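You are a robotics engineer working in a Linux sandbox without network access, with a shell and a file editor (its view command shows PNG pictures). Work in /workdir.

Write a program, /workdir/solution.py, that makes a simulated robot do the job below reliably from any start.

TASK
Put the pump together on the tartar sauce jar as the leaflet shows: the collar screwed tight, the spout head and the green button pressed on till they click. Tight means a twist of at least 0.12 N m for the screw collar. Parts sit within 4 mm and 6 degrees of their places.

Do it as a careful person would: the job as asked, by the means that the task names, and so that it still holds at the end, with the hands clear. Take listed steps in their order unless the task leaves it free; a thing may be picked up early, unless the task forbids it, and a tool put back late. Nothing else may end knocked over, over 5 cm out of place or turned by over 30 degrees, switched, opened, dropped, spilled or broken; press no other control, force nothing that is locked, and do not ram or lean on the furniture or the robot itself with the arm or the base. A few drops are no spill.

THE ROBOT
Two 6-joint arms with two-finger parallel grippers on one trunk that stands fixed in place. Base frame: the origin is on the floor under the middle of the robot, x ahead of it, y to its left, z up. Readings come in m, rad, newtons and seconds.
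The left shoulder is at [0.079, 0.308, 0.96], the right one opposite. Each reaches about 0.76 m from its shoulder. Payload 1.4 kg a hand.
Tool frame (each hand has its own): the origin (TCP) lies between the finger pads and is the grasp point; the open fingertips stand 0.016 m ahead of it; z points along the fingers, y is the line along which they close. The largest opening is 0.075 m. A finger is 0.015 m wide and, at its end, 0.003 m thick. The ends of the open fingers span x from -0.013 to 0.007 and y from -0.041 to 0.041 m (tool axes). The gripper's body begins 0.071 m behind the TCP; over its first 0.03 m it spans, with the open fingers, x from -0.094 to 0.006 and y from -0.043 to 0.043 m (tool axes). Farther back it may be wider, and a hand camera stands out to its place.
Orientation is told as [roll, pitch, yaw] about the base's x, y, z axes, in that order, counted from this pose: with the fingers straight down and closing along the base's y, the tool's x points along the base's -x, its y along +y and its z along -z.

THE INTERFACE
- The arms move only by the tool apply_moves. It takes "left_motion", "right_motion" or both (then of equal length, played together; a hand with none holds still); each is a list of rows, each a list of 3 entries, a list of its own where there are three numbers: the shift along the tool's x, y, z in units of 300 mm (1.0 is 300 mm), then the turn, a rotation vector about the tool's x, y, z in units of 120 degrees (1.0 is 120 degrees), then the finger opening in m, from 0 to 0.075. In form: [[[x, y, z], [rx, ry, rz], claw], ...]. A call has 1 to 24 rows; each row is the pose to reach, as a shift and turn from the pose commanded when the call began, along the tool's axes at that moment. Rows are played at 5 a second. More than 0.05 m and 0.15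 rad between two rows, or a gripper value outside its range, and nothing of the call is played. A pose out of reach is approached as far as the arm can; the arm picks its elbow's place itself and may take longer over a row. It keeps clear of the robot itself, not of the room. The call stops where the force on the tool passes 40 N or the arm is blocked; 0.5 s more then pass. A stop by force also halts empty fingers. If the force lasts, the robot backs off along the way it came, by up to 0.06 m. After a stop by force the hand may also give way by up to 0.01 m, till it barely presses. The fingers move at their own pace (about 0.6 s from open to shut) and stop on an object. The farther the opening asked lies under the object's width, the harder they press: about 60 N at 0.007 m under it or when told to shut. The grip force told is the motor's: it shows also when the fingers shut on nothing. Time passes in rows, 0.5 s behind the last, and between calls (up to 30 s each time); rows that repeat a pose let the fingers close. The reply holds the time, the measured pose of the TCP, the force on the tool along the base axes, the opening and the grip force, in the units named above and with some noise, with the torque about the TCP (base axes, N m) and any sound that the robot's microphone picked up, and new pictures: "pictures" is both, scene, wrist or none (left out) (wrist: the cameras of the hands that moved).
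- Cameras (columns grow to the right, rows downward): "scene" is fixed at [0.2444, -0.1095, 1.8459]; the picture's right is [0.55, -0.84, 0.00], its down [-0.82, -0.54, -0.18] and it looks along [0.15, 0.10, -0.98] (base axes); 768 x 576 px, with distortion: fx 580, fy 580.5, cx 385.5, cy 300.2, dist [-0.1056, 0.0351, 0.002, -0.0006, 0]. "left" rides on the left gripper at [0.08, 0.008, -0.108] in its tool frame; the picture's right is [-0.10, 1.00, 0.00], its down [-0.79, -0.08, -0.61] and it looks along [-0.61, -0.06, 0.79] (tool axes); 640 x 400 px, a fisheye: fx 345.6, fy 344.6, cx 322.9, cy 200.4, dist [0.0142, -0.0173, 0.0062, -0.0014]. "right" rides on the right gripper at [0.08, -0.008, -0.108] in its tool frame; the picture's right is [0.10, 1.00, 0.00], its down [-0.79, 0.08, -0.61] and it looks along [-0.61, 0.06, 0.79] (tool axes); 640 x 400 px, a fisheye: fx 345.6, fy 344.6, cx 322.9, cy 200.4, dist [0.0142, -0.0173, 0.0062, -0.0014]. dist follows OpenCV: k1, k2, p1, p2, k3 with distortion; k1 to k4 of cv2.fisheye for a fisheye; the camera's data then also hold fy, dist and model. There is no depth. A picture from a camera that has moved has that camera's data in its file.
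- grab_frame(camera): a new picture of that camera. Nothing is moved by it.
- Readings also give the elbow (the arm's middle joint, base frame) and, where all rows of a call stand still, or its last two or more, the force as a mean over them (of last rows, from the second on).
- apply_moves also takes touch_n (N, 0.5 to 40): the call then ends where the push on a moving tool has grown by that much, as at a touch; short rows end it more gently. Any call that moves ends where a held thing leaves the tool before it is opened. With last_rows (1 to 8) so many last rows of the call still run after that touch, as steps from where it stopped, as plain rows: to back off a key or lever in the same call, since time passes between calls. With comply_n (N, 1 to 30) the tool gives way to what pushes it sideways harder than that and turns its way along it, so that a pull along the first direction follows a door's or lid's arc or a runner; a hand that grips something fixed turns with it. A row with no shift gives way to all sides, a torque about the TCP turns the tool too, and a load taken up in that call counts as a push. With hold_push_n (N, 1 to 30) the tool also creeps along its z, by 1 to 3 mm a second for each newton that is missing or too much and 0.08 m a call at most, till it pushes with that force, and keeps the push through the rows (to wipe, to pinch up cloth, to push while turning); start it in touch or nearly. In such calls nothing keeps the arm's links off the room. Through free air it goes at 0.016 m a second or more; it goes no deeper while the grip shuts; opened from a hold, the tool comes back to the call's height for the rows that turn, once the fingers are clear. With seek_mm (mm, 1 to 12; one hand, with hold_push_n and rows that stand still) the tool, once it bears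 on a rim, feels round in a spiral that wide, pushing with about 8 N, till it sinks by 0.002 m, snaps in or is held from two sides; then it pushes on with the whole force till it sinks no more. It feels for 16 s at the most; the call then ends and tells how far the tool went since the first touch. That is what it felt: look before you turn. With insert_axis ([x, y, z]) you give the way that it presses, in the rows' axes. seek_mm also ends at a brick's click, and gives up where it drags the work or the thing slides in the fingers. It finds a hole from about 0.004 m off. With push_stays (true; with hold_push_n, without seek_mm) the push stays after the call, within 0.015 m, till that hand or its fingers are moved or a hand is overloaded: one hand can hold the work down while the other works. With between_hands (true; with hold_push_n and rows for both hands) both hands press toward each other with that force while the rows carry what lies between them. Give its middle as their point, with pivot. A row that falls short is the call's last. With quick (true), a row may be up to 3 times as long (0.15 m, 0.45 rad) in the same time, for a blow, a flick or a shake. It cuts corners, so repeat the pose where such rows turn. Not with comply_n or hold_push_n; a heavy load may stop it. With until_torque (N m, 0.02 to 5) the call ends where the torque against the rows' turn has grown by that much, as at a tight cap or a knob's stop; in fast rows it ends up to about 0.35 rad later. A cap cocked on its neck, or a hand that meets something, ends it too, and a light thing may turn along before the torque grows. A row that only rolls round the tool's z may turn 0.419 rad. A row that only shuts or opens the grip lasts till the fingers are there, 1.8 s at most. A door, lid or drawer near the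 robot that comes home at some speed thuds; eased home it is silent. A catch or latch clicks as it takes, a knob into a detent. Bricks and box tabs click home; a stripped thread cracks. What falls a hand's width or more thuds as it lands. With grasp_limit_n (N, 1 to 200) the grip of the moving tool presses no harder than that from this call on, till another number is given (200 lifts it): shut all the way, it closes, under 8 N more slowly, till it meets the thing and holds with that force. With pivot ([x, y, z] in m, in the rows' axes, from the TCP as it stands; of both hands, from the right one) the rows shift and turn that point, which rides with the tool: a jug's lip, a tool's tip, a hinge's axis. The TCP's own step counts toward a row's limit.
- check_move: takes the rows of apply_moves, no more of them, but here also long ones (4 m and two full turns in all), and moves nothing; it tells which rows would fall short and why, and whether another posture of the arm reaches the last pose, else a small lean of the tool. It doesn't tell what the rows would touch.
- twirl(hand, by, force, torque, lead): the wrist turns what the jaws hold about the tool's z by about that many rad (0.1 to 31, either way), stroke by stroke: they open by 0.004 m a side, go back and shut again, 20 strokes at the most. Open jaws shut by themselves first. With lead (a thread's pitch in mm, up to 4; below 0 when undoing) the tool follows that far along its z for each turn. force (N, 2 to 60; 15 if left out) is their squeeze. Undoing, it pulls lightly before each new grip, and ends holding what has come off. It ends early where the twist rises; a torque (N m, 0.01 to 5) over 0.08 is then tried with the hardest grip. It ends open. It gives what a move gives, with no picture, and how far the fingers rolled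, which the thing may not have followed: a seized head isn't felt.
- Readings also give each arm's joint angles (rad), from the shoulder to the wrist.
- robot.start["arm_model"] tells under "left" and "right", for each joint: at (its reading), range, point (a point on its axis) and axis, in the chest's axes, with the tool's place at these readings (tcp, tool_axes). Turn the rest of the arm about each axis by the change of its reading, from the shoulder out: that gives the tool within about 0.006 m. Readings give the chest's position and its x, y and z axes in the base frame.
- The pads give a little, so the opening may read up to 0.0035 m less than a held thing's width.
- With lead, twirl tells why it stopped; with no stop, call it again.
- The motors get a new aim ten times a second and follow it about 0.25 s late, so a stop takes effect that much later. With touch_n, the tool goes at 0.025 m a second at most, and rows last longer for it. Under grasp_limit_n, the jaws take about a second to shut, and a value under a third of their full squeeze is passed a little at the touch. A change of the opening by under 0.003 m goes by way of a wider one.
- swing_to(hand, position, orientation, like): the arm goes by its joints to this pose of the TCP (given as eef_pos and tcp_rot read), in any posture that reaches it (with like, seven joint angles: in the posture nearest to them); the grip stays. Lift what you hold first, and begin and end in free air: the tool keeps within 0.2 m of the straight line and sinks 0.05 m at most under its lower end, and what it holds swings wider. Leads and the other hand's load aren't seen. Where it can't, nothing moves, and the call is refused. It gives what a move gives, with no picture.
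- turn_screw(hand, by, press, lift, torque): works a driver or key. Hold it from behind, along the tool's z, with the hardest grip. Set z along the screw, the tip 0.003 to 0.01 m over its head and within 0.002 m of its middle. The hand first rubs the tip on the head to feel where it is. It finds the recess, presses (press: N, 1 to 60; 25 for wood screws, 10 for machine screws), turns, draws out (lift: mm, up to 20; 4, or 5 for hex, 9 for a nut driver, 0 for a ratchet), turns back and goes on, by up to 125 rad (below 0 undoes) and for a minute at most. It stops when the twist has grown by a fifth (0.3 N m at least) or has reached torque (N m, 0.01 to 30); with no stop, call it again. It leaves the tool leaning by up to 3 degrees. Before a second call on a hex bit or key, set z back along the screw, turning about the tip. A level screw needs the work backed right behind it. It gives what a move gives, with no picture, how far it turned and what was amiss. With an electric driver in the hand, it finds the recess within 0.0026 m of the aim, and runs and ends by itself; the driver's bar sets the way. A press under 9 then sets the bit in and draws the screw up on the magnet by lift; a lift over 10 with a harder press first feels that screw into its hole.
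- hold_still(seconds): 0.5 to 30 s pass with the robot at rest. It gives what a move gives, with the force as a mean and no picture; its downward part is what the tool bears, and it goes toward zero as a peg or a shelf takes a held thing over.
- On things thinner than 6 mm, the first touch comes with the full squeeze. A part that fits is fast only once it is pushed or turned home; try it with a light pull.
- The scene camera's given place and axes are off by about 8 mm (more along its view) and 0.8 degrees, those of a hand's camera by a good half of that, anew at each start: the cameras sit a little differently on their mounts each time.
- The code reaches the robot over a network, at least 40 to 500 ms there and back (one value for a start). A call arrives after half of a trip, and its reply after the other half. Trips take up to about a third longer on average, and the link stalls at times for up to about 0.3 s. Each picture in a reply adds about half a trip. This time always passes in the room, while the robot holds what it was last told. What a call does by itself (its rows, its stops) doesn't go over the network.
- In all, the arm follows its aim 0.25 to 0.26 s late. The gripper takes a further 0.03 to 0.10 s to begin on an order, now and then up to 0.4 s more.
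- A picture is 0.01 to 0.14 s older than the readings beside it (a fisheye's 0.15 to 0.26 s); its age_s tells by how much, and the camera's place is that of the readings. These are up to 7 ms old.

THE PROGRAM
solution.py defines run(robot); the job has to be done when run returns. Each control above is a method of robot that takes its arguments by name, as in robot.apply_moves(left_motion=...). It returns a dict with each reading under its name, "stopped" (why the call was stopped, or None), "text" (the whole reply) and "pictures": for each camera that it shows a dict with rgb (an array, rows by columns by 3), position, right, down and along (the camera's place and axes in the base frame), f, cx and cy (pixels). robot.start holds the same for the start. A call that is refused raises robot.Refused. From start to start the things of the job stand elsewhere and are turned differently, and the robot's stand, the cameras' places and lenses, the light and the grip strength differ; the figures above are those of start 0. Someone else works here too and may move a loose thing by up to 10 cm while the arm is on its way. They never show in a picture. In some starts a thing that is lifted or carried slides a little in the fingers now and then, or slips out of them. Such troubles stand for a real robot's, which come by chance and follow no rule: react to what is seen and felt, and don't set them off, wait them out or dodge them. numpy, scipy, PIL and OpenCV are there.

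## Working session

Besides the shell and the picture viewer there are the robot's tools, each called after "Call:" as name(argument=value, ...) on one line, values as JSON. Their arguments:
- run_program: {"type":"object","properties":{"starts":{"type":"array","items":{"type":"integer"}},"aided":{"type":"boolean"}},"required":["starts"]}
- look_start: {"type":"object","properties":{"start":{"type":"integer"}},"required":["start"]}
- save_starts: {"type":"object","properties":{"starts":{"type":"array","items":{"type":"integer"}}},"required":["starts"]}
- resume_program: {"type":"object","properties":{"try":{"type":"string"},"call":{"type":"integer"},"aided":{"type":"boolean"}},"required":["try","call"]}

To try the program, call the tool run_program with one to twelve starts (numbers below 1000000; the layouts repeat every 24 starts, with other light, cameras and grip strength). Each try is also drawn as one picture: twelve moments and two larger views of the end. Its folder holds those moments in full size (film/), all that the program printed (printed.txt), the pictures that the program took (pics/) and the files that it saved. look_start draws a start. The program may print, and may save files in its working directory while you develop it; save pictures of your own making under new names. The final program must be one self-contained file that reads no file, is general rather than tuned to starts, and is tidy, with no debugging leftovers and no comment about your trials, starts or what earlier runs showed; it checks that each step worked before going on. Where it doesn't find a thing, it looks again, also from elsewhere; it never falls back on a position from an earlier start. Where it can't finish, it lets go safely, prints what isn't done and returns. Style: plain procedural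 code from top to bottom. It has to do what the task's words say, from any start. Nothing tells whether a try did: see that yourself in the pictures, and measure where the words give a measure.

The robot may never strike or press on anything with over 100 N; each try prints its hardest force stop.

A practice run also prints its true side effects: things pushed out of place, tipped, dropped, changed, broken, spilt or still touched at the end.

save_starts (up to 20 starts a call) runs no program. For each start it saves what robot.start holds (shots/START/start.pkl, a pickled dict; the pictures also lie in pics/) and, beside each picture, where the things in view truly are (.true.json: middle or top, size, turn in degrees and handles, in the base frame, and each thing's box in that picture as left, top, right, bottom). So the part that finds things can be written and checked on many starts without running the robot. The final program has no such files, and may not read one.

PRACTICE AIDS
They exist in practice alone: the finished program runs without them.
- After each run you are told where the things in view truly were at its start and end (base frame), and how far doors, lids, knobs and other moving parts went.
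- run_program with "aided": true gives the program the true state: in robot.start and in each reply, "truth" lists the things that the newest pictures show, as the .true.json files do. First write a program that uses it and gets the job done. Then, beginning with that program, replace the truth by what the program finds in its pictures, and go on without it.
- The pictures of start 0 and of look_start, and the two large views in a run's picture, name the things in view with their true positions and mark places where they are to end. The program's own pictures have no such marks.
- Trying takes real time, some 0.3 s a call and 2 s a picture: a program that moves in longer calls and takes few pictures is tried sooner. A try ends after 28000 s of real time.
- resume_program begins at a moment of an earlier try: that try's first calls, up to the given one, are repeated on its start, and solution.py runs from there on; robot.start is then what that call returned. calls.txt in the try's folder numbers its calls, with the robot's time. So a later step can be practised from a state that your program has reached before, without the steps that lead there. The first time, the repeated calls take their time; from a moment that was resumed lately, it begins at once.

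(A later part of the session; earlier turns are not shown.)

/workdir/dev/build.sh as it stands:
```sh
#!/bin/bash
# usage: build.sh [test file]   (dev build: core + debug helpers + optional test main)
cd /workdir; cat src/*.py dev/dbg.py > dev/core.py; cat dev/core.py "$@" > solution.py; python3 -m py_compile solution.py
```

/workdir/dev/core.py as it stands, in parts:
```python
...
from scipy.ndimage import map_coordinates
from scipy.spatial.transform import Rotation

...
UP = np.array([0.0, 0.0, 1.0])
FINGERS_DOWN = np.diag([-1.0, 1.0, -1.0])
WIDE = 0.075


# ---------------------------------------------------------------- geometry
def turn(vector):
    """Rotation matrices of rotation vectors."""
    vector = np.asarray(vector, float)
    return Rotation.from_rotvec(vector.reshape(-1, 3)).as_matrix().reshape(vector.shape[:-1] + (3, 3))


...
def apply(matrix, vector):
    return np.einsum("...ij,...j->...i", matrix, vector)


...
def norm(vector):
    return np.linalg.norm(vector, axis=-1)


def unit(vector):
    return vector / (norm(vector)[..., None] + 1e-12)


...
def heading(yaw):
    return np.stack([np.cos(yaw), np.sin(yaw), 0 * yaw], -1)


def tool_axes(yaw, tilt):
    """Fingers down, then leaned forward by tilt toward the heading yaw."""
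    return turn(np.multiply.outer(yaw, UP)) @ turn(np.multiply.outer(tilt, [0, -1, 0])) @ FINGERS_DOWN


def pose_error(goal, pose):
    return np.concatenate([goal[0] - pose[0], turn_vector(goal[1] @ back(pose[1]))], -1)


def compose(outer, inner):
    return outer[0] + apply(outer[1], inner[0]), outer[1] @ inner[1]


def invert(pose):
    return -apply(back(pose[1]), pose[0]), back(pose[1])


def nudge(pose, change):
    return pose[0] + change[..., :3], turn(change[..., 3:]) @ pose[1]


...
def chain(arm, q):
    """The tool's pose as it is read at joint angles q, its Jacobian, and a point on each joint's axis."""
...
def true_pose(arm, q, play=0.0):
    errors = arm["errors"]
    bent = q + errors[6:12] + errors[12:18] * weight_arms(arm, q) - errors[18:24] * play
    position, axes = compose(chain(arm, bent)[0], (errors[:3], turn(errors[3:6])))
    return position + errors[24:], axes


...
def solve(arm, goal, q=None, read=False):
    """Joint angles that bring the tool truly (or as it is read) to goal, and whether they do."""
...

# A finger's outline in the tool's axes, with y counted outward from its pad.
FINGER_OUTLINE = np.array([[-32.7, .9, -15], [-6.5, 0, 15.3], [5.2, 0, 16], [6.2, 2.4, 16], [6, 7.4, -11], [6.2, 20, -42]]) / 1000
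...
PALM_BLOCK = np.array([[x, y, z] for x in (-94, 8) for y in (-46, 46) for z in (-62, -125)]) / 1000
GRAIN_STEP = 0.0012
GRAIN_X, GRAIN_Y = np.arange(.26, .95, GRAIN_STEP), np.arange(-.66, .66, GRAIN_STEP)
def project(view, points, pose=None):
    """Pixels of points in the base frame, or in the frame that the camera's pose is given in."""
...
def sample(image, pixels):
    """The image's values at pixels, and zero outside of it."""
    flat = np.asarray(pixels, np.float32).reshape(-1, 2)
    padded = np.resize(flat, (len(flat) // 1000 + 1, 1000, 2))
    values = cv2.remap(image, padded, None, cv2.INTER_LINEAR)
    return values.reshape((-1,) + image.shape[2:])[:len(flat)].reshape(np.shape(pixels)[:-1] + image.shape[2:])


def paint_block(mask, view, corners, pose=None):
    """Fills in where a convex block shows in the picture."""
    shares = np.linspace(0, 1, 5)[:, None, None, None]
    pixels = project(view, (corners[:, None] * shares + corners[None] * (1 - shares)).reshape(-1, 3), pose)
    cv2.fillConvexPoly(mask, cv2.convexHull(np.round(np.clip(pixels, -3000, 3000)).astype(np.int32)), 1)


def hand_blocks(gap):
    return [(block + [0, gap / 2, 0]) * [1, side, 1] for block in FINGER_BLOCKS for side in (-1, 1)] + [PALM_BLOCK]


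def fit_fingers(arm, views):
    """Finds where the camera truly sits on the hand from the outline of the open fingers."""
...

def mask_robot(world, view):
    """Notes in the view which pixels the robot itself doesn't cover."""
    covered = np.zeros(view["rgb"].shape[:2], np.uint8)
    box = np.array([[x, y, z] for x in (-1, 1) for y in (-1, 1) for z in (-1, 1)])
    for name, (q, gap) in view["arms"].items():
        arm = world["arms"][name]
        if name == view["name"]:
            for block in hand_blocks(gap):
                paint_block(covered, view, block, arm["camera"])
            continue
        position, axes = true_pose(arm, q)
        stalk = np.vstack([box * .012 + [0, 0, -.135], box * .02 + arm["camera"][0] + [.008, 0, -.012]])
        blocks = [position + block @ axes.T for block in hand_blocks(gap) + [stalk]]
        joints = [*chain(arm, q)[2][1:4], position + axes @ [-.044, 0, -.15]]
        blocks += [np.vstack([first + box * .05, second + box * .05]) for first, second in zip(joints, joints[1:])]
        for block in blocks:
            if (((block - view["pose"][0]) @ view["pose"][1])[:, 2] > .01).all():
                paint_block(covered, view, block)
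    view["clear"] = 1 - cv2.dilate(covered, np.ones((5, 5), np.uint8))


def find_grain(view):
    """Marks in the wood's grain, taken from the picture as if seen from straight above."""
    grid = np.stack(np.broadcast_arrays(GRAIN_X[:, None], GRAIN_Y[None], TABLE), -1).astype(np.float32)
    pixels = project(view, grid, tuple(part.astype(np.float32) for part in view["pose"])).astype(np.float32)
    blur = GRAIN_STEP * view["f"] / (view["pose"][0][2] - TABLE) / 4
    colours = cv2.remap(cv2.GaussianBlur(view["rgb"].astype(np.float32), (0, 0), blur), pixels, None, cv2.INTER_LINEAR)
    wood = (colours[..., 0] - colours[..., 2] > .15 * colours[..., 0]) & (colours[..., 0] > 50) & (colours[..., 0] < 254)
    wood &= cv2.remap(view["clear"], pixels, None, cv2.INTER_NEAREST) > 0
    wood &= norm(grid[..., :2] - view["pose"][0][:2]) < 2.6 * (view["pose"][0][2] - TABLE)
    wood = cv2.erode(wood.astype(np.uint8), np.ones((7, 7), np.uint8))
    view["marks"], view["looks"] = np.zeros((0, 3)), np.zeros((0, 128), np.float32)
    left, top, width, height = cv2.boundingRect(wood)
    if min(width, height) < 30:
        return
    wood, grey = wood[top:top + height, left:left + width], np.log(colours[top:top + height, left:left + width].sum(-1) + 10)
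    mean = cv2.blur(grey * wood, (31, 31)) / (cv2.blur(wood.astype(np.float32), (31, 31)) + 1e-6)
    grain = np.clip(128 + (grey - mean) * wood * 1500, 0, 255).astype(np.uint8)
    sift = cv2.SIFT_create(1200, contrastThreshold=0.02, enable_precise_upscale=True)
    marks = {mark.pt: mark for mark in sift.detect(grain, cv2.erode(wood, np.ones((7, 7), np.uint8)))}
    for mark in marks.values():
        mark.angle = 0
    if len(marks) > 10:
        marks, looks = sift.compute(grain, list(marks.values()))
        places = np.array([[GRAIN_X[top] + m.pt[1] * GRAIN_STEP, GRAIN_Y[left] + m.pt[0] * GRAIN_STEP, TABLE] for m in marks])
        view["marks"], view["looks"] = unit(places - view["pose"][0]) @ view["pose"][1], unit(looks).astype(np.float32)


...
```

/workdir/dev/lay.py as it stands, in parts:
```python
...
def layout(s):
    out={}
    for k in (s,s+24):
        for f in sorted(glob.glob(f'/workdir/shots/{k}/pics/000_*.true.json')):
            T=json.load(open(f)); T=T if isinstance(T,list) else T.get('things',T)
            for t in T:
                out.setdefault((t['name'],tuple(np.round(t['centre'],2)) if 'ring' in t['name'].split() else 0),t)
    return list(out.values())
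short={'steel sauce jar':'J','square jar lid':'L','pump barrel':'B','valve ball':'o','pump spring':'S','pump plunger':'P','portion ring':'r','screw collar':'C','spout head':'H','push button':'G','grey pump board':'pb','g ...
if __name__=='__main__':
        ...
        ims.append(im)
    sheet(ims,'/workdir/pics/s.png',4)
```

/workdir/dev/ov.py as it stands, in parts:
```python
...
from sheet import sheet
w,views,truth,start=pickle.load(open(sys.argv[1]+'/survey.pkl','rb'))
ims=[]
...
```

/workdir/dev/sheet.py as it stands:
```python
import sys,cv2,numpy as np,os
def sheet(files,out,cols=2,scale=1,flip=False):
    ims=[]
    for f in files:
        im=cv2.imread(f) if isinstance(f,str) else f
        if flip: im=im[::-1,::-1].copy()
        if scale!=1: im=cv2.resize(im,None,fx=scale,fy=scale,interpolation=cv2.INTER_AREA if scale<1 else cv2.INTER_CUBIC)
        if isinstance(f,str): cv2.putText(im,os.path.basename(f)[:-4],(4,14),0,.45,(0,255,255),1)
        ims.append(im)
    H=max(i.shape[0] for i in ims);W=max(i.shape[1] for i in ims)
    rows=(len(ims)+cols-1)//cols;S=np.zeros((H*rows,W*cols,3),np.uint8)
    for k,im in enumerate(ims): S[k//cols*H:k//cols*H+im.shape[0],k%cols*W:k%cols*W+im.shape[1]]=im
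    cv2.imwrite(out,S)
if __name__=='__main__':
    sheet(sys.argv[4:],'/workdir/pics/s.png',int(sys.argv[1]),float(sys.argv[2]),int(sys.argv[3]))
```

```bash
cd /workdir; for d in runs/012_* runs/013_*; do echo $d $(grep -h -E "^cpu|^scene" $d/notes.txt | cut -c1-110) ; done; grep -h fingers runs/01[23]_*/notes.txt | awk '{print $NF}' | sort -n | tail -3
```

```text
runs/012_start27 cpu 23.886 [255, 128, 268, 107, 205, 243, 176, 191, 212, 253, 180, 103, 131, 210, 54, 200] 1046 scene 38 [-4.77 -1.78 5.97 -2.48 -8.4 14.96]
runs/012_start28 cpu 22.6316 [272, 364, 470, 346, 239, 396, 325, 349, 534, 327, 301, 180, 457, 340, 305, 325] 1651 scene 116 [ 4.33 0.63 9.85 1.1 -9.76 -15.49]
runs/012_start29 cpu 24.1666 [329, 138, 447, 195, 295, 312, 320, 241, 379, 234, 365, 112, 247, 266, 168, 244] 1420 scene 90 [-12.54 2.66 -0.85 -6.4 -3.61 36.75]
runs/012_start30 cpu 23.2594 [222, 141, 204, 163, 147, 272, 164, 241, 269, 220, 331, 292, 277, 301, 217, 231] 1187 scene 89 [-15.56 3.9 2.79 8.82 -7.98 -0.05]
runs/012_start31 cpu 23.4589 [302, 108, 375, 179, 208, 219, 326, 226, 258, 282, 319, 89, 124, 286, 97, 248] 1222 scene 93 [-11.08 -7.33 -7.02 13.35 7.46 -12.14]
runs/012_start32 cpu 21.0431 [214, 90, 257, 60, 94, 165, 160, 218, 179, 244, 267, 106, 128, 163, 159, 210] 990 scene 80 [ -4.57 -16.19 -13.43 7.58 -20.27 -39.16]
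runs/012_start33 cpu 23.7055 [255, 277, 306, 261, 368, 289, 139, 353, 328, 291, 202, 327, 379, 285, 306, 330] 1275 scene 76 [ -9.81 4.42 11.79 -2.22 -15.97 -17.89]
runs/012_start34 cpu 22.2633 [180, 354, 231, 350, 120, 330, 240, 447, 324, 273, 280, 131, 183, 391, 380, 182] 1322 scene 60 [ -0.33 -7.04 -25.19 -3.44 -12.66 -28.03]
runs/012_start35 cpu 22.1948 [124, 138, 190, 146, 17, 173, 100, 232, 123, 247, 100, 54, 128, 245, 171, 236] 888 scene 44 [ -5.53 -0.79 5.3 6.64 -17.07 13.88]
runs/012_start36 cpu 22.6779 [333, 235, 194, 375, 337, 464, 180, 299, 153, 329, 217, 240, 314, 287, 131, 266] 1281 scene 59 [ -2.8 -11.52 -7.5 10.05 1.17 8.66]
runs/012_start37 cpu 21.5797 [332, 208, 384, 195, 193, 360, 330, 321, 399, 293, 334, 168, 225, 305, 209, 278] 1526 scene 121 [-12.25 0.92 12.65 6.41 9.43 -2.6 ]
runs/013_start14 cpu 16.6794 [277, 281, 401, 335, 299, 347, 318, 330, 414, 217, 447, 257, 415, 224, 326, 258] 1510 scene 112 [19.02 15.1 6.9 -2.27 -0.12 22.07]
runs/013_start15 cpu 22.7362 [340, 174, 356, 271, 196, 307, 328, 306, 383, 253, 352, 178, 282, 251, 214, 215] 1516 scene 99 [-11.67 0.05 -7.43 4.73 4.21 -12.32]
runs/013_start16 cpu 17.4668 [183, 80, 332, 99, 132, 183, 229, 229, 281, 208, 248, 68, 164, 196, 179, 113] 1024 scene 63 [-16.67 6.19 -8.85 -11.05 -16.89 -12.02]
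runs/013_start17 cpu 21.3179 [324, 205, 248, 350, 249, 371, 242, 266, 255, 294, 368, 207, 324, 240, 126, 241] 1354 scene 87 [ 0.29 -7.76 1.93 7.53 13.59 -8.51]
runs/013_start18 cpu 19.8099 [312, 447, 447, 329, 210, 201, 343, 457, 526, 229, 356, 136, 376, 287, 400, 196] 1495 scene 89 [-11.24 -3.19 -8.25 1.53 10.48 -22.13]
runs/013_start19 cpu 22.7878 [395, 315, 382, 288, 291, 268, 299, 268, 347, 272, 295, 150, 209, 260, 164, 263] 1435 scene 125 [-16.03 -3.89 -17.18 -4.61 -5.24 -9.4 ]
runs/013_start20 cpu 20.2798 [235, 253, 230, 222, 185, 384, 181, 410, 299, 306, 221, 134, 171, 368, 229, 200] 1272 scene 97 [ -1.88 3.59 -9.63 -2.1 -13.19 -0.01]
runs/013_start21 cpu 22.6019 [302, 123, 260, 246, 224, 331, 254, 234, 256, 276, 340, 211, 229, 226, 144, 238] 1323 scene 80 [ -5.73 4.04 -20.32 -9.92 -5.15 -4.49]
runs/013_start22 cpu 18.8311 [160, 119, 253, 227, 78, 294, 184, 296, 278, 225, 247, 194, 215, 289, 163, 196] 1140 scene 86 [ -3.67 12.21 -2.4 -3.01 -7.1 -14.17]
runs/013_start23 cpu 19.9168 [316, 39, 324, 194, 229, 278, 286, 183, 281, 199, 388, 246, 272, 177, 144, 242] 1179 scene 100 [-1.05 1.9 4.55 -9.38 1.44 15.03]
0.1488
0.1655
0.2219
```

```bash
cd /workdir && cat > src/25_shapes.py <<'E'
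# ---------------------------------------------------------------- shapes

def solid(low, high, radius, bore=0, half=(0, 0), at=(0, 0, 0), lean=0.0, ball=False):
    """A prism along z, sizes in mm: a rectangle of the half sizes with a rim of the radius round it.

    It is kept as the planes that bound it, and as points and directions along its edges.
    """
    low, high, radius, bore, half = low / 1000, high / 1000, radius / 1000, bore / 1000, np.array([*half, 0]) / 1000
    pose = np.array(at) / 1000, turn([0, lean, 0])
    normals = np.vstack([heading(np.arange(16) * np.pi / 8), UP, -UP])
    bounds = np.r_[np.abs(normals[:16]) @ half + radius, high, -low]
    rings = [] if ball else [(low, radius, half), (high, radius, half)] + [(high, bore, half)] * (bore > 0)
    points, along = [np.zeros((0, 3))], [np.zeros((0, 3))]
    for height, size, core in rings:
        outward = heading((np.arange(720) + .5) * np.pi / 360)
        ring = np.sign(outward) * core + outward * size + UP * height
        length = np.r_[0, np.cumsum(norm(np.diff(ring, axis=0, append=ring[:1])))]
        count = int(np.clip(length[-1] / .005, 12, 48))
        marks = (np.arange(count) + .5) * length[-1] / count
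        here, ahead = (np.stack([np.interp(marks + step, length[:-1], ring[:, k]) for k in range(3)], 1) for step in (-2e-4, 2e-4))
        points.append((here + ahead) / 2)
        along.append(unit(ahead - here))
    normals = normals @ pose[1].T
    return dict(low=low, high=high, radius=radius, half=half, pose=pose, ball=ball, planes=np.c_[normals, bounds + normals @ pose[0]],
                middle=pose[0] + pose[1] @ UP * (low + high) / 2, size=np.hypot(norm(half) + radius, (high - low) / 2),
                points=pose[0] + np.vstack(points) @ pose[1].T, along=np.vstack(along) @ pose[1].T)


def block(corners):
    """A convex solid through its corners."""
    planes = np.unique(np.round(ConvexHull(corners).equations, 6), axis=0) * [1, 1, 1, -1]
    return dict(planes=np.resize(planes, (18, 4)), middle=corners.mean(0), size=norm(corners - corners.mean(0)).max(), corners=corners)


SHAPES = {
    "jar": [solid(0, 8, 4, half=(60, 60)), solid(8, 125, 6, bore=4, half=(48, 48))],
    "lid": [solid(7, 10, .5, half=(55, 55)), solid(10, 35, 21.5, bore=18), solid(0, 7, 1, half=(49, 49))],
    "barrel": [solid(3, 120, 15.5), solid(120, 123, 21), solid(123, 134, 16, bore=13)],
    "ball": [solid(0, 14, 7, ball=True)],
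    "spring": [solid(0, 70, 11.5)],
    "plunger": [solid(0, 20, 11.5), solid(20, 105, 6)],
    "collar": [solid(0, 31, 27, bore=7.5)],
    "ring": [solid(0, 11, 13, bore=7)],
    "spout": [solid(0, 30, 15), solid(30, 39, 5.5), solid(15, 76, 6, at=(0, 0, 23), lean=-1.6), solid(-1, 14, 6, at=(-85, 0, 0))],
    "button": [solid(0, 16, 19)],
    "board": [solid(0, 8, 12, half=(123, 98))],
}
# A finger's outline in the tool's axes, with y counted outward from its pad.
FINGER_OUTLINE = np.array([[-32.7, .9, -15], [-6.5, 0, 15.3], [5.2, 0, 16], [6.2, 2.4, 16], [6, 7.4, -11], [6.2, 20, -42]]) / 1000
FINGER_BLOCKS = [[block(np.array([[x, y * side, z] for z, rear, thick in levels for x in (rear, 6.3) for y in (0, thick)]) / 1000)
                  for levels in ([(16, -7, 2.5), (-11, -30, 7.5)], [(-11, -30, 7.5), (-45, -58, 22)], [(-45, -58, 22), (-70, -94, 25)])]
                 for side in (-1, 1)]
HAND_BLOCKS = [block(np.array([[x, y, z] for x in xs for y in (-width, width) for z in zs]) / 1000)
               for xs, width, zs in (((-94, 7), 46, (-66, -100)), ((-80, -8), 36, (-100, -200)))]


def finger_shift(gap, side):
    return np.array([0, side * gap / 2, 0])


def hand_solids(pose, gap):
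    """The hand's blocks, each with its pose."""
    fingers = [(part, (pose[0] + pose[1] @ finger_shift(gap, side), pose[1])) for side, parts in zip((-1, 1), FINGER_BLOCKS) for part in parts]
    return fingers + [(part, pose) for part in HAND_BLOCKS]


def thing_solids(things):
    return [(part, thing["pose"]) for thing in things for part in SHAPES[thing["kind"]]]


def placed(solids):
    """The planes, middles and sizes of solids in the base frame."""
    planes, middles = np.zeros((len(solids), 18, 4), np.float32), np.zeros((len(solids), 3))
    for k, (part, (position, axes)) in enumerate(solids):
        normals = part["planes"][:, :3] @ axes.T
        planes[k], middles[k] = np.c_[normals, part["planes"][:, 3] + normals @ position], position + axes @ part["middle"]
    return planes, middles, np.array([part["size"] for part, _ in solids])


def hidden(eye, points, blockers, shrink=.0008):
    """Which points can't be seen from the eye for the placed solids."""
    planes, middles, sizes = blockers
    rays = (points - eye).astype(np.float32)
    ahead = np.clip((middles - eye) @ rays.T / (rays * rays).sum(1), 0, 1)
    solids, lines = np.nonzero(norm(eye + ahead[..., None] * rays - middles[:, None]) < sizes[:, None])
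    room = (planes[..., 3] - shrink - planes[..., :3] @ eye.astype(np.float32))[solids]
    pace = apply(planes[solids, :, :3], rays[lines]) + 1e-12
    enter, leave = np.where(pace < 0, room / pace, 0).max(1), np.where(pace > 0, room / pace, 1).min(1)
    return np.bincount(lines, enter < np.minimum(leave, 1), len(points)) > 0


def edges(thing, eye):
    """Points along a thing's edges and its outline as seen from the eye, and their directions."""
    position, axes = thing["pose"]
    points, along = [], []
    for part in SHAPES[thing["kind"]]:
        origin, turned = part["pose"]
        seen_from = ((eye - position) @ axes - origin) @ turned
        if part["ball"]:
            across = unit(np.cross(seen_from - part["middle"], UP + .01))
            spokes = heading(np.arange(20) * np.pi / 10)[:, :2] @ [across, np.cross(unit(seen_from - part["middle"]), across)]
            points.append(part["middle"] + spokes * part["radius"])
            along.append(np.cross(unit(seen_from), spokes))
            continue
        points.append(part["points"])
        along.append(part["along"])
        heights = np.linspace(part["low"], part["high"], 2 * min(int((part["high"] - part["low"]) / .004), 14) + 1)[1::2]
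        for side in (-1, 1):
            corner = np.zeros(3)
            for _ in range(2):
                x, y, _ = seen_from - corner
                outward = heading(np.arctan2(y, x) + side * np.arccos(min(part["radius"] / np.hypot(x, y), 1)))
                corner = np.sign(outward) * part["half"]
            points.append(origin + (corner + outward * part["radius"] + heights[:, None] * UP) @ turned.T)
            along.append(np.tile(turned[:, 2], (len(heights), 1)))
    return position + np.vstack(points) @ axes.T, np.vstack(along) @ axes.T


E
cat > src/35_fit.py <<'E'
# ---------------------------------------------------------------- fitting shapes to pictures

def in_sight(view, points, blockers):
    """The pixels of points, and which of them show in the picture."""
    pixels, size = project(view, points), view["rgb"].shape[1::-1]
    inside = (pixels > 3).all(1) & (pixels < np.subtract(size, 4)).all(1) & ((points - view["pose"][0]) @ view["pose"][1][:, 2] > 0)
    inside[inside] = sample(view["clear"], pixels[inside]) > 0
    inside[inside] = ~hidden(view["pose"][0], points[inside], blockers)
    return pixels, inside


def coil_picture(view, thing):
    """The picture with the gaps between a spring's coils filled in."""
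    pitch = .007 * view["f"] / norm(thing["pose"][0] - view["pose"][0])
    key = "coils", int(pitch / 2) * 2 + 3
    if key not in view:
        grey = cv2.GaussianBlur(np.log(view["rgb"].astype(np.float32) + 20), (0, 0), .6)
        disc = cv2.getStructuringElement(cv2.MORPH_ELLIPSE, (5, 5))
        wires = np.maximum(cv2.morphologyEx(grey, cv2.MORPH_BLACKHAT, disc), cv2.morphologyEx(grey, cv2.MORPH_TOPHAT, disc)).max(-1)
        disc = cv2.getStructuringElement(cv2.MORPH_ELLIPSE, (key[1], key[1]))
        filled = cv2.GaussianBlur(cv2.morphologyEx(np.clip(wires, .05, .25), cv2.MORPH_CLOSE, disc), (0, 0), 1)
        view[key] = np.dstack([(filled * 800).astype(np.uint8)] * 3)
    return view[key]


def trace(view, thing, others, reach):
    """Looks for edges across those of a thing, as far as reach. Gives the places and the strengths of the best
    few at each point, in pixels, and how the thing's edges and the camera move them."""
    eye = view["pose"][0]
    points, along = edges(thing, eye)
    pixels, shown = in_sight(view, points, placed(thing_solids([thing] + others) + view["solids"]))
    points, along, pixels = points[shown], along[shown], pixels[shown]
    moves = (project(view, points + np.eye(3)[:, None] * 1e-4) - pixels) / 1e-4
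    tangents = unit(np.einsum("kij,ik->ij", moves, along))
    normals = tangents[:, ::-1] * [1, -1]
    scale = view["f"] / norm(thing["pose"][0] + thing["pose"][1] @ SHAPES[thing["kind"]][0]["middle"] - eye)
    count = int(2 * min(reach * scale + 4, 40))
    offsets = np.arange(-count, count + 1) / 2
    across = pixels[:, None, None] + offsets[:, None, None] * normals[:, None, None] + np.array([-1.5, 0, 1.5])[:, None] * tangents[:, None, None]
    image = coil_picture(view, thing) if thing["kind"] == "spring" else view["rgb"]
    values = np.log(sample(image, np.clip(across, 0, np.subtract(image.shape[1::-1], 1))).astype(np.float32) + 20)
    level = values.mean(2)
    rise = np.maximum(norm(level[:, 4:] - level[:, :-4]) - .4 * norm(values[:, 2:-2, 2] - values[:, 2:-2, 0]), 0)
    before, here, after = rise[:, :-2], rise[:, 1:-1], rise[:, 2:]
    peaks = np.where((here > before) & (here >= after), here, 0)
    best = np.argsort(-peaks / (1 + (offsets[3:-3] / count) ** 2), 1)[:, :2 + count // 7]
    before, here, after, peaks = (np.take_along_axis(a, best, 1) for a in (before, here, after, peaks))
    places = offsets[3:-3][best] + np.clip(.25 * (after - before) / np.maximum(2 * here - before - after, 1e-6), -.25, .25)
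    shifts = np.einsum("kij,ij->ik", moves, normals)
    return dict(places=places, strengths=peaks ** 2 / (peaks ** 2 + .02), scale=np.full(len(points), scale), span=np.full(len(points), count - 2.0),
                slopes=np.hstack([shifts, np.cross(points - thing["pose"][0], shifts)]),
                camera_slopes=-np.hstack([shifts, np.cross(points - eye, shifts)]), pixels=pixels)


def agreement(found, shifts, blur):
    """How well each found edge agrees with the thing's edges, shifted by so many pixels."""
    width = np.hypot(found["scale"] * blur, .9)[:, None]
    return found["strengths"] * np.exp(-.5 * ((found["places"] - shifts[..., None]) / width) ** 2), width[:, 0]


def fit(things, freedoms, views, others, search=0.0, slack=None):
    """Moves the things till their edges lie on those in the views.

    Each thing's freedom has for its columns the shifts and turns that it may well have; slack has the same for each view.
    With search it first tries places as far off as that. Each thing's "score" then tells how well it fits, from 0 to 1.
    """
    bodies, freedoms = things + (views if slack else []), freedoms + (slack or [])
    ends = np.cumsum([0] + [freedom.shape[1] for freedom in freedoms])
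    moved, picker = np.zeros(ends[-1]), np.random.default_rng(0)
    for reach, blurs in ([(search, (.002, .0015))] if search else []) + [(.003, (.001, .0007, .0004)), (.001, (.0004, .0002, 0))]:
        traces = []
        for i, thing in enumerate(things):
            for k, view in enumerate(views):
                found = trace(view, thing, others + things[:i] + things[i + 1:], reach)
                found["rows"], found["owner"] = np.zeros((len(found["scale"]), ends[-1])), np.full(len(found["scale"]), i)
                found["rows"][:, ends[i]:ends[i + 1]] = found["slopes"] @ freedoms[i]
                if slack:
                    j = len(things) + k
                    found["rows"][:, ends[j]:ends[j + 1]] = found["camera_slopes"] @ freedoms[j]
                for key in ("places", "strengths"):
                    found[key] = np.pad(found[key], ((0, 0), (0, 13 - found[key].shape[1])))
                traces.append(found)
        found = {key: np.concatenate([part[key] for part in traces]) for key in traces[0]}
        used = max(np.count_nonzero(found["strengths"].any(0)), 1)
        found.update(places=found["places"][:, :used], strengths=found["strengths"][:, :used])
        step, rows = np.zeros(ends[-1]), found["rows"]
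        for i in range(len(things) * (reach == search)):
            own = np.flatnonzero(found["owner"] == i)
            own = {key: value[own[::len(own) // 250 + 1]] for key, value in found.items()}
            for width, blur in ((1.0, search / 5), (.4, search / 8), (.15, search / 12)):
                tries = np.tile(step, (300, 1))
                tries[1:, ends[i]:ends[i + 1]] += picker.normal(size=(299, ends[i + 1] - ends[i])) * width
                step = tries[np.argmax(agreement(own, tries @ own["rows"].T, blur)[0].max(-1).sum(-1) - .5 * (tries ** 2).sum(1))]
        for blur in np.repeat(blurs, 3):
            shares, width = agreement(found, rows @ step, blur)
            shares = shares ** 2 / (shares.sum(1, keepdims=True) + .1)
            weights = shares.sum(1) / width ** 2
            matrix = rows.T * weights @ rows + np.eye(ends[-1])
            step = np.linalg.solve(matrix, rows.T @ ((shares * found["places"]).sum(1) / width ** 2) - moved)
        moved += step
        for i, body in enumerate(bodies):
            body["pose"] = nudge(body["pose"], freedoms[i] @ step[ends[i]:ends[i + 1]])
    hits = agreement(found, rows @ step, .0002)[0].max(1) - np.minimum(found["strengths"].sum(1) / found["span"], .5)
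    doubt = np.linalg.inv(matrix)
    for i, thing in enumerate(things):
        own, block = found["owner"] == i, slice(ends[i], ends[i + 1])
        thing.update(score=hits[own].sum() / (own.sum() + 10), seen=own.sum(), doubt=freedoms[i] @ doubt[block, block] @ freedoms[i].T)


E
python3 - <<'E'
import re
p='src/10_base.py';s=open(p).read()
s=s.replace('from scipy.spatial.transform','from scipy.spatial import ConvexHull\nfrom scipy.spatial.transform');open(p,'w').write(s)
p='src/30_cam.py';s=open(p).read()
s=s[:s.index("# A finger's outline")]+s[s.index('GRAIN_STEP = '):]
s=s.replace('''def hand_blocks(gap):
    return [(block + [0, gap / 2, 0]) * [1, side, 1] for block in FINGER_BLOCKS for side in (-1, 1)] + [PALM_BLOCK]


''','')
old=s[s.index('def mask_robot'):s.index('def find_grain')]
new='''def mask_robot(world, view):
    """Notes what the robot itself hides in the view: its hands as solids, and as masks the pixels that are "clear"
    of its other parts and "free" of all of it."""
    masks = np.zeros((2,) + view["rgb"].shape[:2], np.uint8)
    view["solids"] = []
    for name, (q, gap) in view["arms"].items():
        arm = world["arms"][name]
        if name == view["name"]:
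            pose, blocks = compose(view["pose"], invert(arm["camera"])), []
        else:
            pose = true_pose(arm, q)
            stalk = np.vstack([CUBE * .008 + [-.01, 0, -.13], CUBE * .016 + arm["camera"][0] + [.008, 0, -.008]])
            joints = [*chain(arm, q)[2][1:4], pose[0] + pose[1] @ [-.044, 0, -.2]]
            blocks = [pose[0] + stalk @ pose[1].T] + [np.vstack([first + CUBE * .045, second + CUBE * .045]) for first, second in zip(joints, joints[1:])]
        solids = hand_solids(pose, gap)[:-1 if name == view["name"] else None]
        view["solids"] += solids
        for mask, parts in zip(masks, (blocks, [position + part["corners"] @ axes.T for part, (position, axes) in solids])):
            for corners in parts:
                if name == view["name"] or (((corners - view["pose"][0]) @ view["pose"][1])[:, 2] > .01).all():
                    paint_block(mask, view, corners)
    view["clear"], view["free"] = (1 - cv2.dilate(mask, np.ones((5, 5), np.uint8)) for mask in (masks[0], masks.max(0)))


'''
s=s.replace(old,new).replace('cv2.remap(view["clear"], pixels','cv2.remap(view["free"], pixels')
s=s.replace('def paint_block(mask, view, corners, pose=None):','def paint_block(mask, view, corners):').replace('(1 - shares)).reshape(-1, 3), pose)','(1 - shares)).reshape(-1, 3))')
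s=s.replace('''    padded = np.resize(flat, (len(flat) // 1000 + 1, 1000, 2))
    values = cv2.remap(image, padded, None, cv2.INTER_LINEAR)
''','''    padded = np.pad(flat, ((0, 200 - len(flat) % 200), (0, 0))).reshape(-1, 200, 2)
    values = cv2.remap(image, padded, None, cv2.INTER_LINEAR)
''')
open(p,'w').write(s)
p='src/10_base.py';s=open(p).read()
s=s.replace('WIDE = 0.075\n','WIDE = 0.075\nCUBE = np.array([[x, y, z] for x in (-1, 1) for y in (-1, 1) for z in (-1, 1)])\n');open(p,'w').write(s)
E
cat > dev/data.py <<'E'
import glob,pickle,os
from core import *
from lay import layout
from sheet import sheet
KIND={'steel sauce jar':'jar','square jar lid':'lid','pump barrel':'barrel','valve ball':'ball','pump spring':'spring','pump plunger':'plunger','portion ring':'ring','screw collar':'collar','spout head':'spout','push button':'button','grey pump board':'board','grey spout board':'board'}
RUNS={int(d.split('start')[1])%24:d for d in glob.glob('/workdir/runs/006_*')+glob.glob('/workdir/runs/01[23]_*')}
def true_things(T):
    out=[]
    for t in T:
        k=KIND.get(t['name'])
        if not k: continue
        R=turn([0,0,np.radians(t['yaw'])+(np.pi/2 if k=='board' else 0)]);c=np.array(t['centre'],float);c[2]=t['foot_top_z'][0]
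        if k=='spout': c=c+R@[.038,0,0]
        out.append(dict(kind=k,pose=(c,R),tilt=t['tilt'] if k!='ball' else 0,name=t['name'],centre=np.array(t['centre'])))
    return out
def load(s):
    w,views,truth,start=pickle.load(open(RUNS[s]+'/survey.pkl','rb'))
    for v in views: mask_robot(w,v)
    T={(t['name'],tuple(t['centre'][:2]) if t['name']=='portion ring' else 0):t for t in layout(s)+start['truth']}
    return w,views,true_things(T.values())
def overlay(v,things,centre,half,size=300,others=()):
    p=project(v,np.array(centre));k=size/(2*half)
    M=np.array([[-k,0,size/2+k*p[0]],[0,-k,size/2+k*p[1]]])
    im=cv2.warpAffine(v['rgb'][...,::-1].copy(),M,(size,size),flags=cv2.INTER_CUBIC)
    for t in things:
        P,_=edges(t,v['pose'][0]);px,ok=in_sight(v,P,placed(thing_solids(list(things)+list(others))+v['solids']))
        for q in px[ok]@M[:,:2].T+M[:,2]: cv2.circle(im,tuple(np.round(q*16).astype(int)),16,(0,0,255),-1,cv2.LINE_AA,4)
    return im
E
dev/build.sh; cd dev; cat > t1.py <<'E'
from data import *
import time
ims=[]
for s in (1,):
    w,views,T=load(s)
    for t in T:
        t0=time.time();p0=t['pose']
        F=np.diag([.003,.003,.003,.02,.02,.03])
        fit([t],[F],views[:16],[o for o in T if o is not t],.006)
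        print(t['kind'],pose_error(t['pose'],p0)*1e3,round(t['score'],2),t['seen'],round(time.time()-t0,2))
    for t in T:
        if t['kind']=='board': continue
        c=t['pose'][0]+t['pose'][1]@SHAPES[t['kind']][-1 if t['kind']=='jar' else 0]['middle']
        def good(v):
            P,_=edges(t,v['pose'][0]);return in_sight(v,P,placed(thing_solids(T)+v['solids']))[1].sum()/norm(c-v['pose'][0])**.7
        for v in sorted(views[:16],key=good)[-2:][:1 if t['kind'] in('ring','ball') else 2]:
            ims.append(overlay(v,[t],c,max(p['size'] for p in SHAPES[t['kind']])*1.25*345/norm(c-v['pose'][0])+3,300,T))
sheet(ims,'/workdir/pics/s.png',5)
E
timeout 200 python3 t1.py
```

```text
jar [ -6.61   2.69   0.29   1.27 -17.    -6.55] 0.24 2562 0.34
lid [-3.12  1.02  1.52 11.41  8.84  5.7 ] 0.38 1062 0.28
barrel [-2.5   1.36  0.04 -0.81  2.91 -0.  ] 0.45 929 0.24
ball [-2.57 -1.52 -0.31  0.46 -0.75 -0.05] 0.36 80 0.24
spring [-2.48  0.14  0.52 -1.3  -3.29  0.03] 0.44 432 0.74
plunger [-2.74  0.92 -1.13 -1.19  0.92 -0.01] 0.47 620 0.26
ring [-2.53  1.03 -0.05  1.    6.44 -0.  ] 0.56 405 0.17
ring [-2.82  0.71  0.64  5.99  1.03 -0.01] 0.55 325 0.17
collar [-2.13  1.12  1.25 -1.67  1.66  0.02] 0.49 448 0.18
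spout [-2.11  0.69  5.26 -9.02 -2.98 -5.73] 0.38 798 0.22
button [-2.97  1.11 -4.03 -5.83 27.44  0.06] 0.46 412 0.27
board [-1.96  0.98 -0.27 -3.45  8.15  0.13] 0.43 510 0.18
board [-2.72  0.73 -0.36  4.38  8.46 -1.68] 0.42 563 0.19
```

View /workdir/pics/s.png

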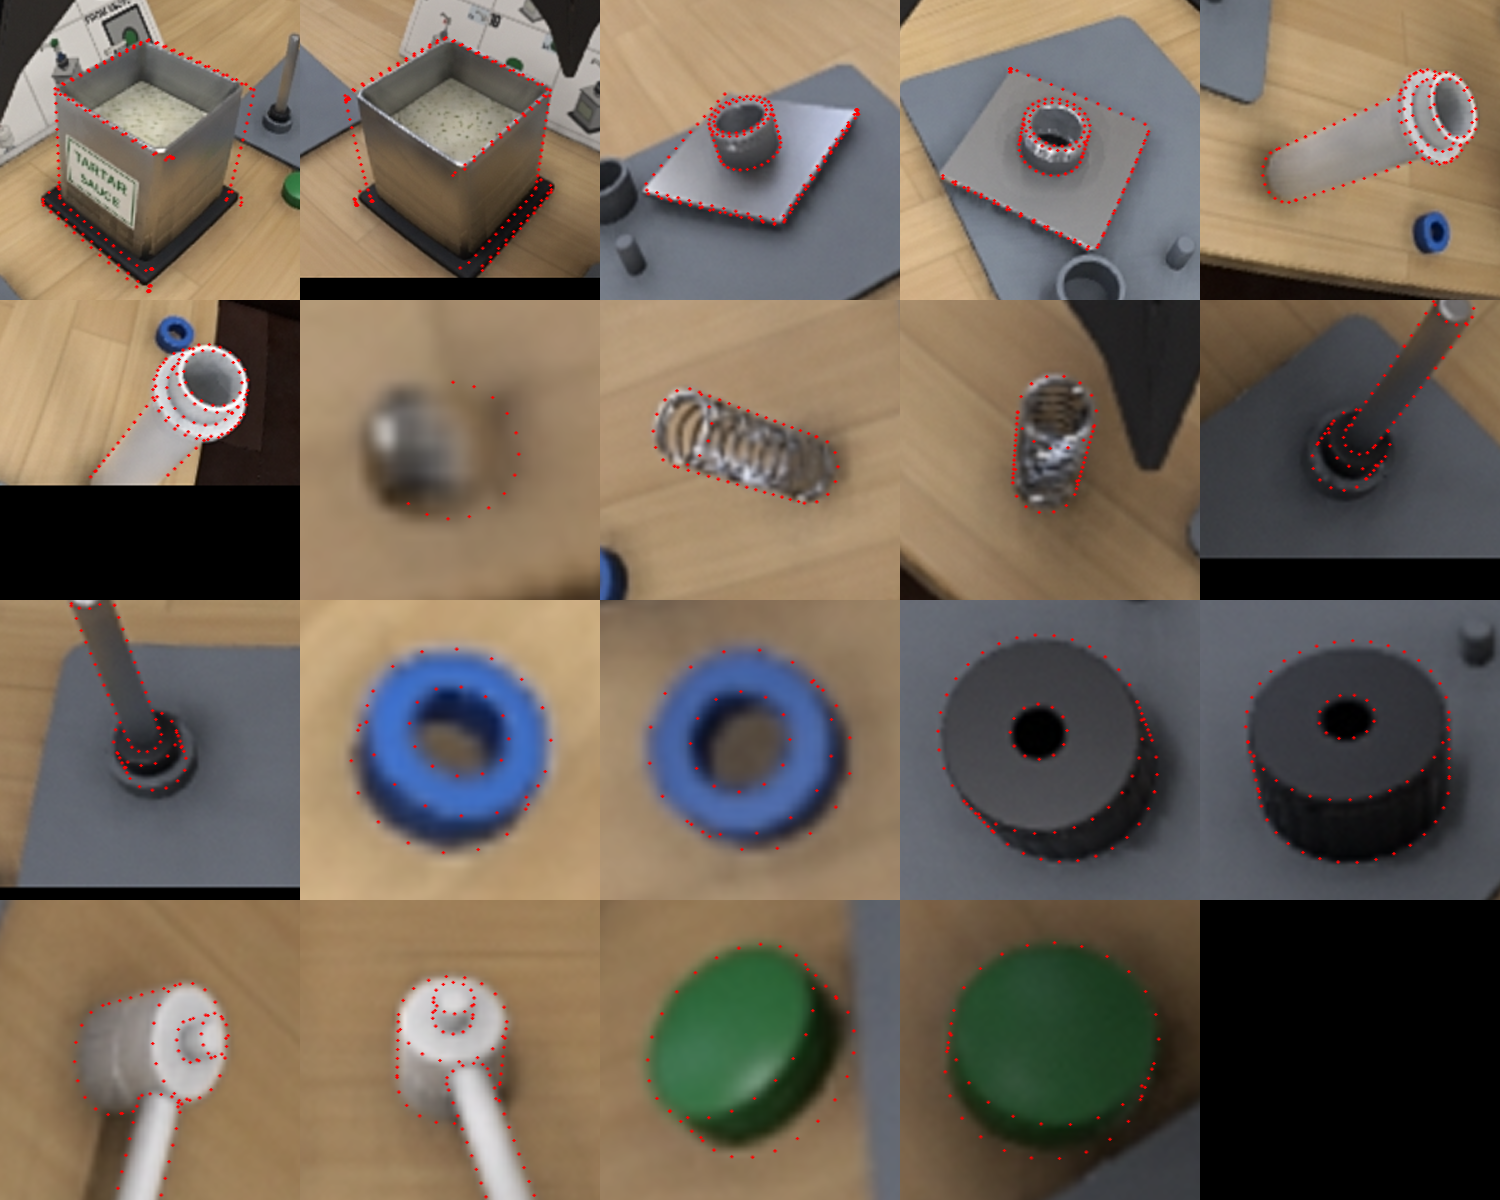

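```bash
cd /workdir && python3 - <<'E'
p='src/25_shapes.py';s=open(p).read()
s=s.replace('''        outward = heading((np.arange(720) + .5) * np.pi / 360)''','''        outward = heading((np.arange(181) + .5) * np.pi / 90)''')
s=s.replace('norm(np.diff(ring, axis=0, append=ring[:1]))','norm(np.diff(ring, axis=0))').replace('length[:-1], ring[:, k]','length, ring[:, k]')
s=s.replace('''    bounds = np.r_[np.abs(normals[:16]) @ half + radius, high, -low]
''','''    bounds = np.r_[np.abs(normals[:16]) @ half + radius, high, -low]
    if ball:
        normals[:16] = unit(normals[:16] + UP * np.tile([.5, -.5], 8)[:, None])
        bounds = radius * (.88 + normals[:, 2])
''')
open(p,'w').write(s)
E
dev/build.sh; cd dev; cat > dims.py <<'E'
from data import *
import sys
M={
'jar':(lambda f,fh,fr,b,br,t,h:[solid(0,fh,fr,half=(f-fr,)*2),solid(fh,h,br,bore=br-t,half=(b-br,)*2)],[64,8,5,50,6,2,125]),
'lid':(lambda z0,z1,a,r,b,h,p:[solid(z0,z1,.5,half=(a-.5,)*2),solid(z1,h,r,bore=b),solid(0,z0,1,half=(p-1,)*2)],[7,10,55.5,21.5,18,35,46]),
'barrel':(lambda z0,r,z1,z2,f,t,b,h:[solid(z0,z1,r),solid(z1,z2,f),solid(z2,h,t,bore=b)],[3,15.5,120,123,21,16,13,134]),
'spring':(lambda z0,h,r:[solid(z0,h,r)],[0,70,11.5]),
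'plunger':(lambda z,r,h,q:[solid(0,z,r),solid(z,h,q)],[20,11.5,105,6]),
'collar':(lambda z0,h,r,b:[solid(z0,h,r,bore=b)],[0,31,27,7.5]),
'ring':(lambda z0,h,r,b:[solid(z0,h,r,bore=b)],[0,11,13,7]),
'spout':(lambda z0,z,r,h,p,l,a,az,le,nx,n1:[solid(z0,z,r),solid(z,h,p),solid(r,l,a,at=(0,0,az),lean=le/50),solid(1,n1,a,at=(nx,0,0))],[0,30,15,39,5.5,76,6,23,-80,-85,14]),
'button':(lambda z0,h,r:[solid(z0,h,r)],[0,12,19]),
'ball':(lambda r:[solid(0,2*r,r,ball=True)],[7]),
}
D=[load(s) for s in (1,2,4,9,14,17,20,22)]
for w,views,T in D:
    d=[]
    for t in T:
        if t['kind'] in('ring','collar','barrel') and t['tilt']<1:
            u=dict(t);fit([u],[np.diag([.003,.003,.001,0,0,0])[:,:3]],views[:16],[o for o in T if o is not t],.006);d.append(u['pose'][0]-t['pose'][0])
    d=np.median(d,0)*[1,1,0]
    for t in T: t['pose']=(t['pose'][0]+d,t['pose'][1])
for kind in sys.argv[1:]:
    make,p=M[kind];p=np.array(p,float);SHAPES[kind]=make(*p)
    items=[]
    for w,views,T in D:
        for t in T:
            if t['kind']==kind and t['tilt']<=(3 if kind=='spout' else 0):
                items.append((t,sorted(views[:16],key=lambda v:-len(trace(v,t,[],.001)['scale'])/norm(t['pose'][0]-v['pose'][0])**1.5)[:5],[o for o in T if o is not t]))
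    def score(p,blur):
        SHAPES[kind]=make(*p);a=n=0
        for t,vs,o in items[:8]:
            for v in vs:
                f=trace(v,t,[],.002);a+=agreement(f,np.zeros(len(f['scale'])),blur)[0].max(1).sum();n+=len(f['scale'])
        return a/n
    for rnd,(st,blur) in enumerate([(1.5,.001),(.7,.0004),(.3,0)]):
        SHAPES[kind]=make(*p)
        for t,vs,o in items:
            F=np.diag([.002,.002,.0002,.0005,.03 if kind=='spout' else .0005,.02])
            fit([t],[F],vs,o,slack=[np.diag([.0003]*3+[.001]*3)]*0 or None)
        for k in range(len(p)):
            c=[score(p+np.eye(len(p))[k]*st*m,blur) for m in(-2,-1,0,1,2)];p[k]+=st*(np.argmax(c)-2)
    print(kind,p,round(max(c),3),flush=True)
E
(timeout 500 python3 dims.py jar lid spring collar ring > /tmp/a.txt 2>&1 & timeout 500 python3 dims.py barrel plunger spout button ball; wait; cat /tmp/a.txt)
```

```text
Traceback (most recent call last):
  File "/workdir/dev/dims.py", line 24, in <module>
    make,p=M[kind];p=np.array(p,float);SHAPES[kind]=make(*p)
                                                    ~~~~^^^^
  File "/workdir/dev/dims.py", line 4, in <lambda>
    'jar':(lambda f,fh,fr,b,br,t,h:[solid(0,fh,fr,half=(f-fr,)*2),solid(fh,h,br,bore=br-t,half=(b-br,)*2)],[64,8,5,50,6,2,125]),
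                                                                  ~~~~~^^^^^^^^^^^^^^^^^^^^^^^^^^^^^^^^^^
  File "/workdir/dev/core.py", line 294, in solid
    rings = [] if ball else [(low, radius, half), (high, radius, half)] + [(high, bore, half)] * (bore > 0)
                                                                          ~~~~~~~~~~~~~~~~~~~~~^~~~~~~~~~~~
TypeError: can't multiply sequence by non-int of type 'numpy.bool'Traceback (most recent call last):
  File "/workdir/dev/dims.py", line 24, in <module>
    make,p=M[kind];p=np.array(p,float);SHAPES[kind]=make(*p)
                                                    ~~~~^^^^
  File "/workdir/dev/dims.py", line 6, in <lambda>
    'barrel':(lambda z0,r,z1,z2,f,t,b,h:[solid(z0,z1,r),solid(z1,z2,f),solid(z2,h,t,bore=b)],[3,15.5,120,123,21,16,13,134]),
                                                                       ~~~~~^^^^^^^^^^^^^^^
  File "/workdir/dev/core.py", line 294, in solid
    rings = [] if ball else [(low, radius, half), (high, radius, half)] + [(high, bore, half)] * (bore > 0)
                                                                          ~~~~~~~~~~~~~~~~~~~~~^~~~~~~~~~~~
TypeError: can't multiply sequence by non-int of type 'numpy.bool'
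```

```bash
cd /workdir && sed -i 's/ + \[(high, bore, half)\] \* (bore > 0)/ + ([(high, bore, half)] if bore else [])/' src/25_shapes.py && dev/build.sh; cd dev; export OMP_NUM_THREADS=1 OPENBLAS_NUM_THREADS=1; (timeout 500 python3 dims.py jar lid spring collar ring > /tmp/a.txt 2>&1 & timeout 500 python3 dims.py barrel plunger spout button ball; wait; cat /tmp/a.txt)
```

```text
barrel [  6.5  15.5 122.2 122.3  21.3  15.7  12.7 134. ] 0.551
plunger [ 19.6  11.1 104.3   5.7] 0.581
spout [  4.4  33.   15.   35.    5.   79.1   5.3  25.2 -80.3 -82.8  18.4] 0.54
button [ 1.5 12.  18.7] 0.835
ball [7.] 0.423
jar [ 63.    8.1   5.2  51.5   5.5   0.5 123.2] 0.656
lid [ 8.3 10.  55.5 20.8 16.1 33.5 41. ] 0.667
spring [ 0.9 69.8 10.8] 0.549
collar [ 0.9 30.5 26.3  6.3] 0.847
ring [ 1.9 10.6 13.   6.3] 0.795
```

```bash
cd /workdir && python3 - <<'E'
p='src/25_shapes.py';s=open(p).read()
old=s[s.index('SHAPES = {'):s.index("# A finger's outline")]
new='''SHAPES = {
    "jar": [solid(0, 8, 5, half=(58, 58)), solid(8, 124, 5.5, bore=3, half=(46.3, 46.3))],
    "lid": [solid(7, 10, .5, half=(55, 55)), solid(10, 34.3, 21, bore=16.5), solid(0, 7, 1, half=(46.5, 46.5))],
    "barrel": [solid(5, 120, 15.5), solid(120, 123, 21), solid(123, 134, 15.7, bore=12.7)],
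    "ball": [solid(0, 14, 7, ball=True)],
    "spring": [solid(.8, 69.6, 10.8)],
    "plunger": [solid(0, 19.6, 11.2), solid(19.6, 104.3, 5.7)],
    "collar": [solid(.5, 30.5, 26.4, bore=6.6)],
    "ring": [solid(.6, 10.6, 13, bore=6.5)],
    "spout": [solid(4, 33, 15), solid(33, 40, 5), solid(15, 79, 5.3, at=(0, 0, 25.2), lean=-1.606), solid(1, 16, 5.3, at=(-83.5, 0, 0))],
    "button": [solid(1, 12, 18.7)],
    "board": [solid(0, 8, 12, half=(123, 98))],
}
'''
open(p,'w').write(s.replace(old,new))
E
dev/build.sh; cd dev; cat > t2.py <<'E'
from data import *
w=pickle.load(open('../runs/010_start1/shots.pkl','rb'));S=w['shots']
for v in S: mask_robot(w,v)
ims=[]
for kind,ids,dz,yaw,zs in (('barrel',(2,3,4),-.126,0,(.125,.125,.005)),('lid',(8,9,10),-.034,np.radians(32)+.0828-.63,(.02,.01,.01)),('collar',(14,15,16),-.028,0,(.015,)*3),('spout',(20,21,22),-.031,.63,(.02,)*3)):
    vs=[S[i] for i in ids];n=vs[0]['name'];p,R=vs[0]['tools'][n]
    R0=tool_axes(0.,.11 if kind=='lid' else 0.);Rt=R@R0.T@turn([0,0,np.radians(32)+.0828 if kind=='lid' else 0])
    t=dict(kind=kind,pose=(p+Rt@[.0765*(kind=='spout'),0,dz],Rt))
    fit([t],[np.diag([.003,.003,.003,.04,.04,.04])],vs,[],.008,slack=[np.eye(6)*1e-6]+[np.diag([.001]*3+[.004]*3)]*2)
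    print(kind,t['score'],compose(invert((p,R)),t['pose'])[0]*1e3)
    for v,z in zip(vs,zs):
        c=t['pose'][0]+t['pose'][1]@[-.0*(kind=='spout'),0,z]
        ims.append(overlay(v,[t],c,{'lid':.07 if v is vs[2] else .04,'collar':.035}.get(kind,.03)*345/norm(c-v['pose'][0]),380))
sheet(ims,'/workdir/pics/s.png',4)
E
timeout 100 python3 t2.py
```

```text
barrel 0.24833767737167606 [  1.81  -1.04 124.2 ]
lid 0.4596055972832972 [ 6.82  0.46 32.72]
collar 0.625493653653557 [ 1.93 -0.29 28.5 ]
spout 0.2416659649496493 [-74.89   0.26  37.74]
```

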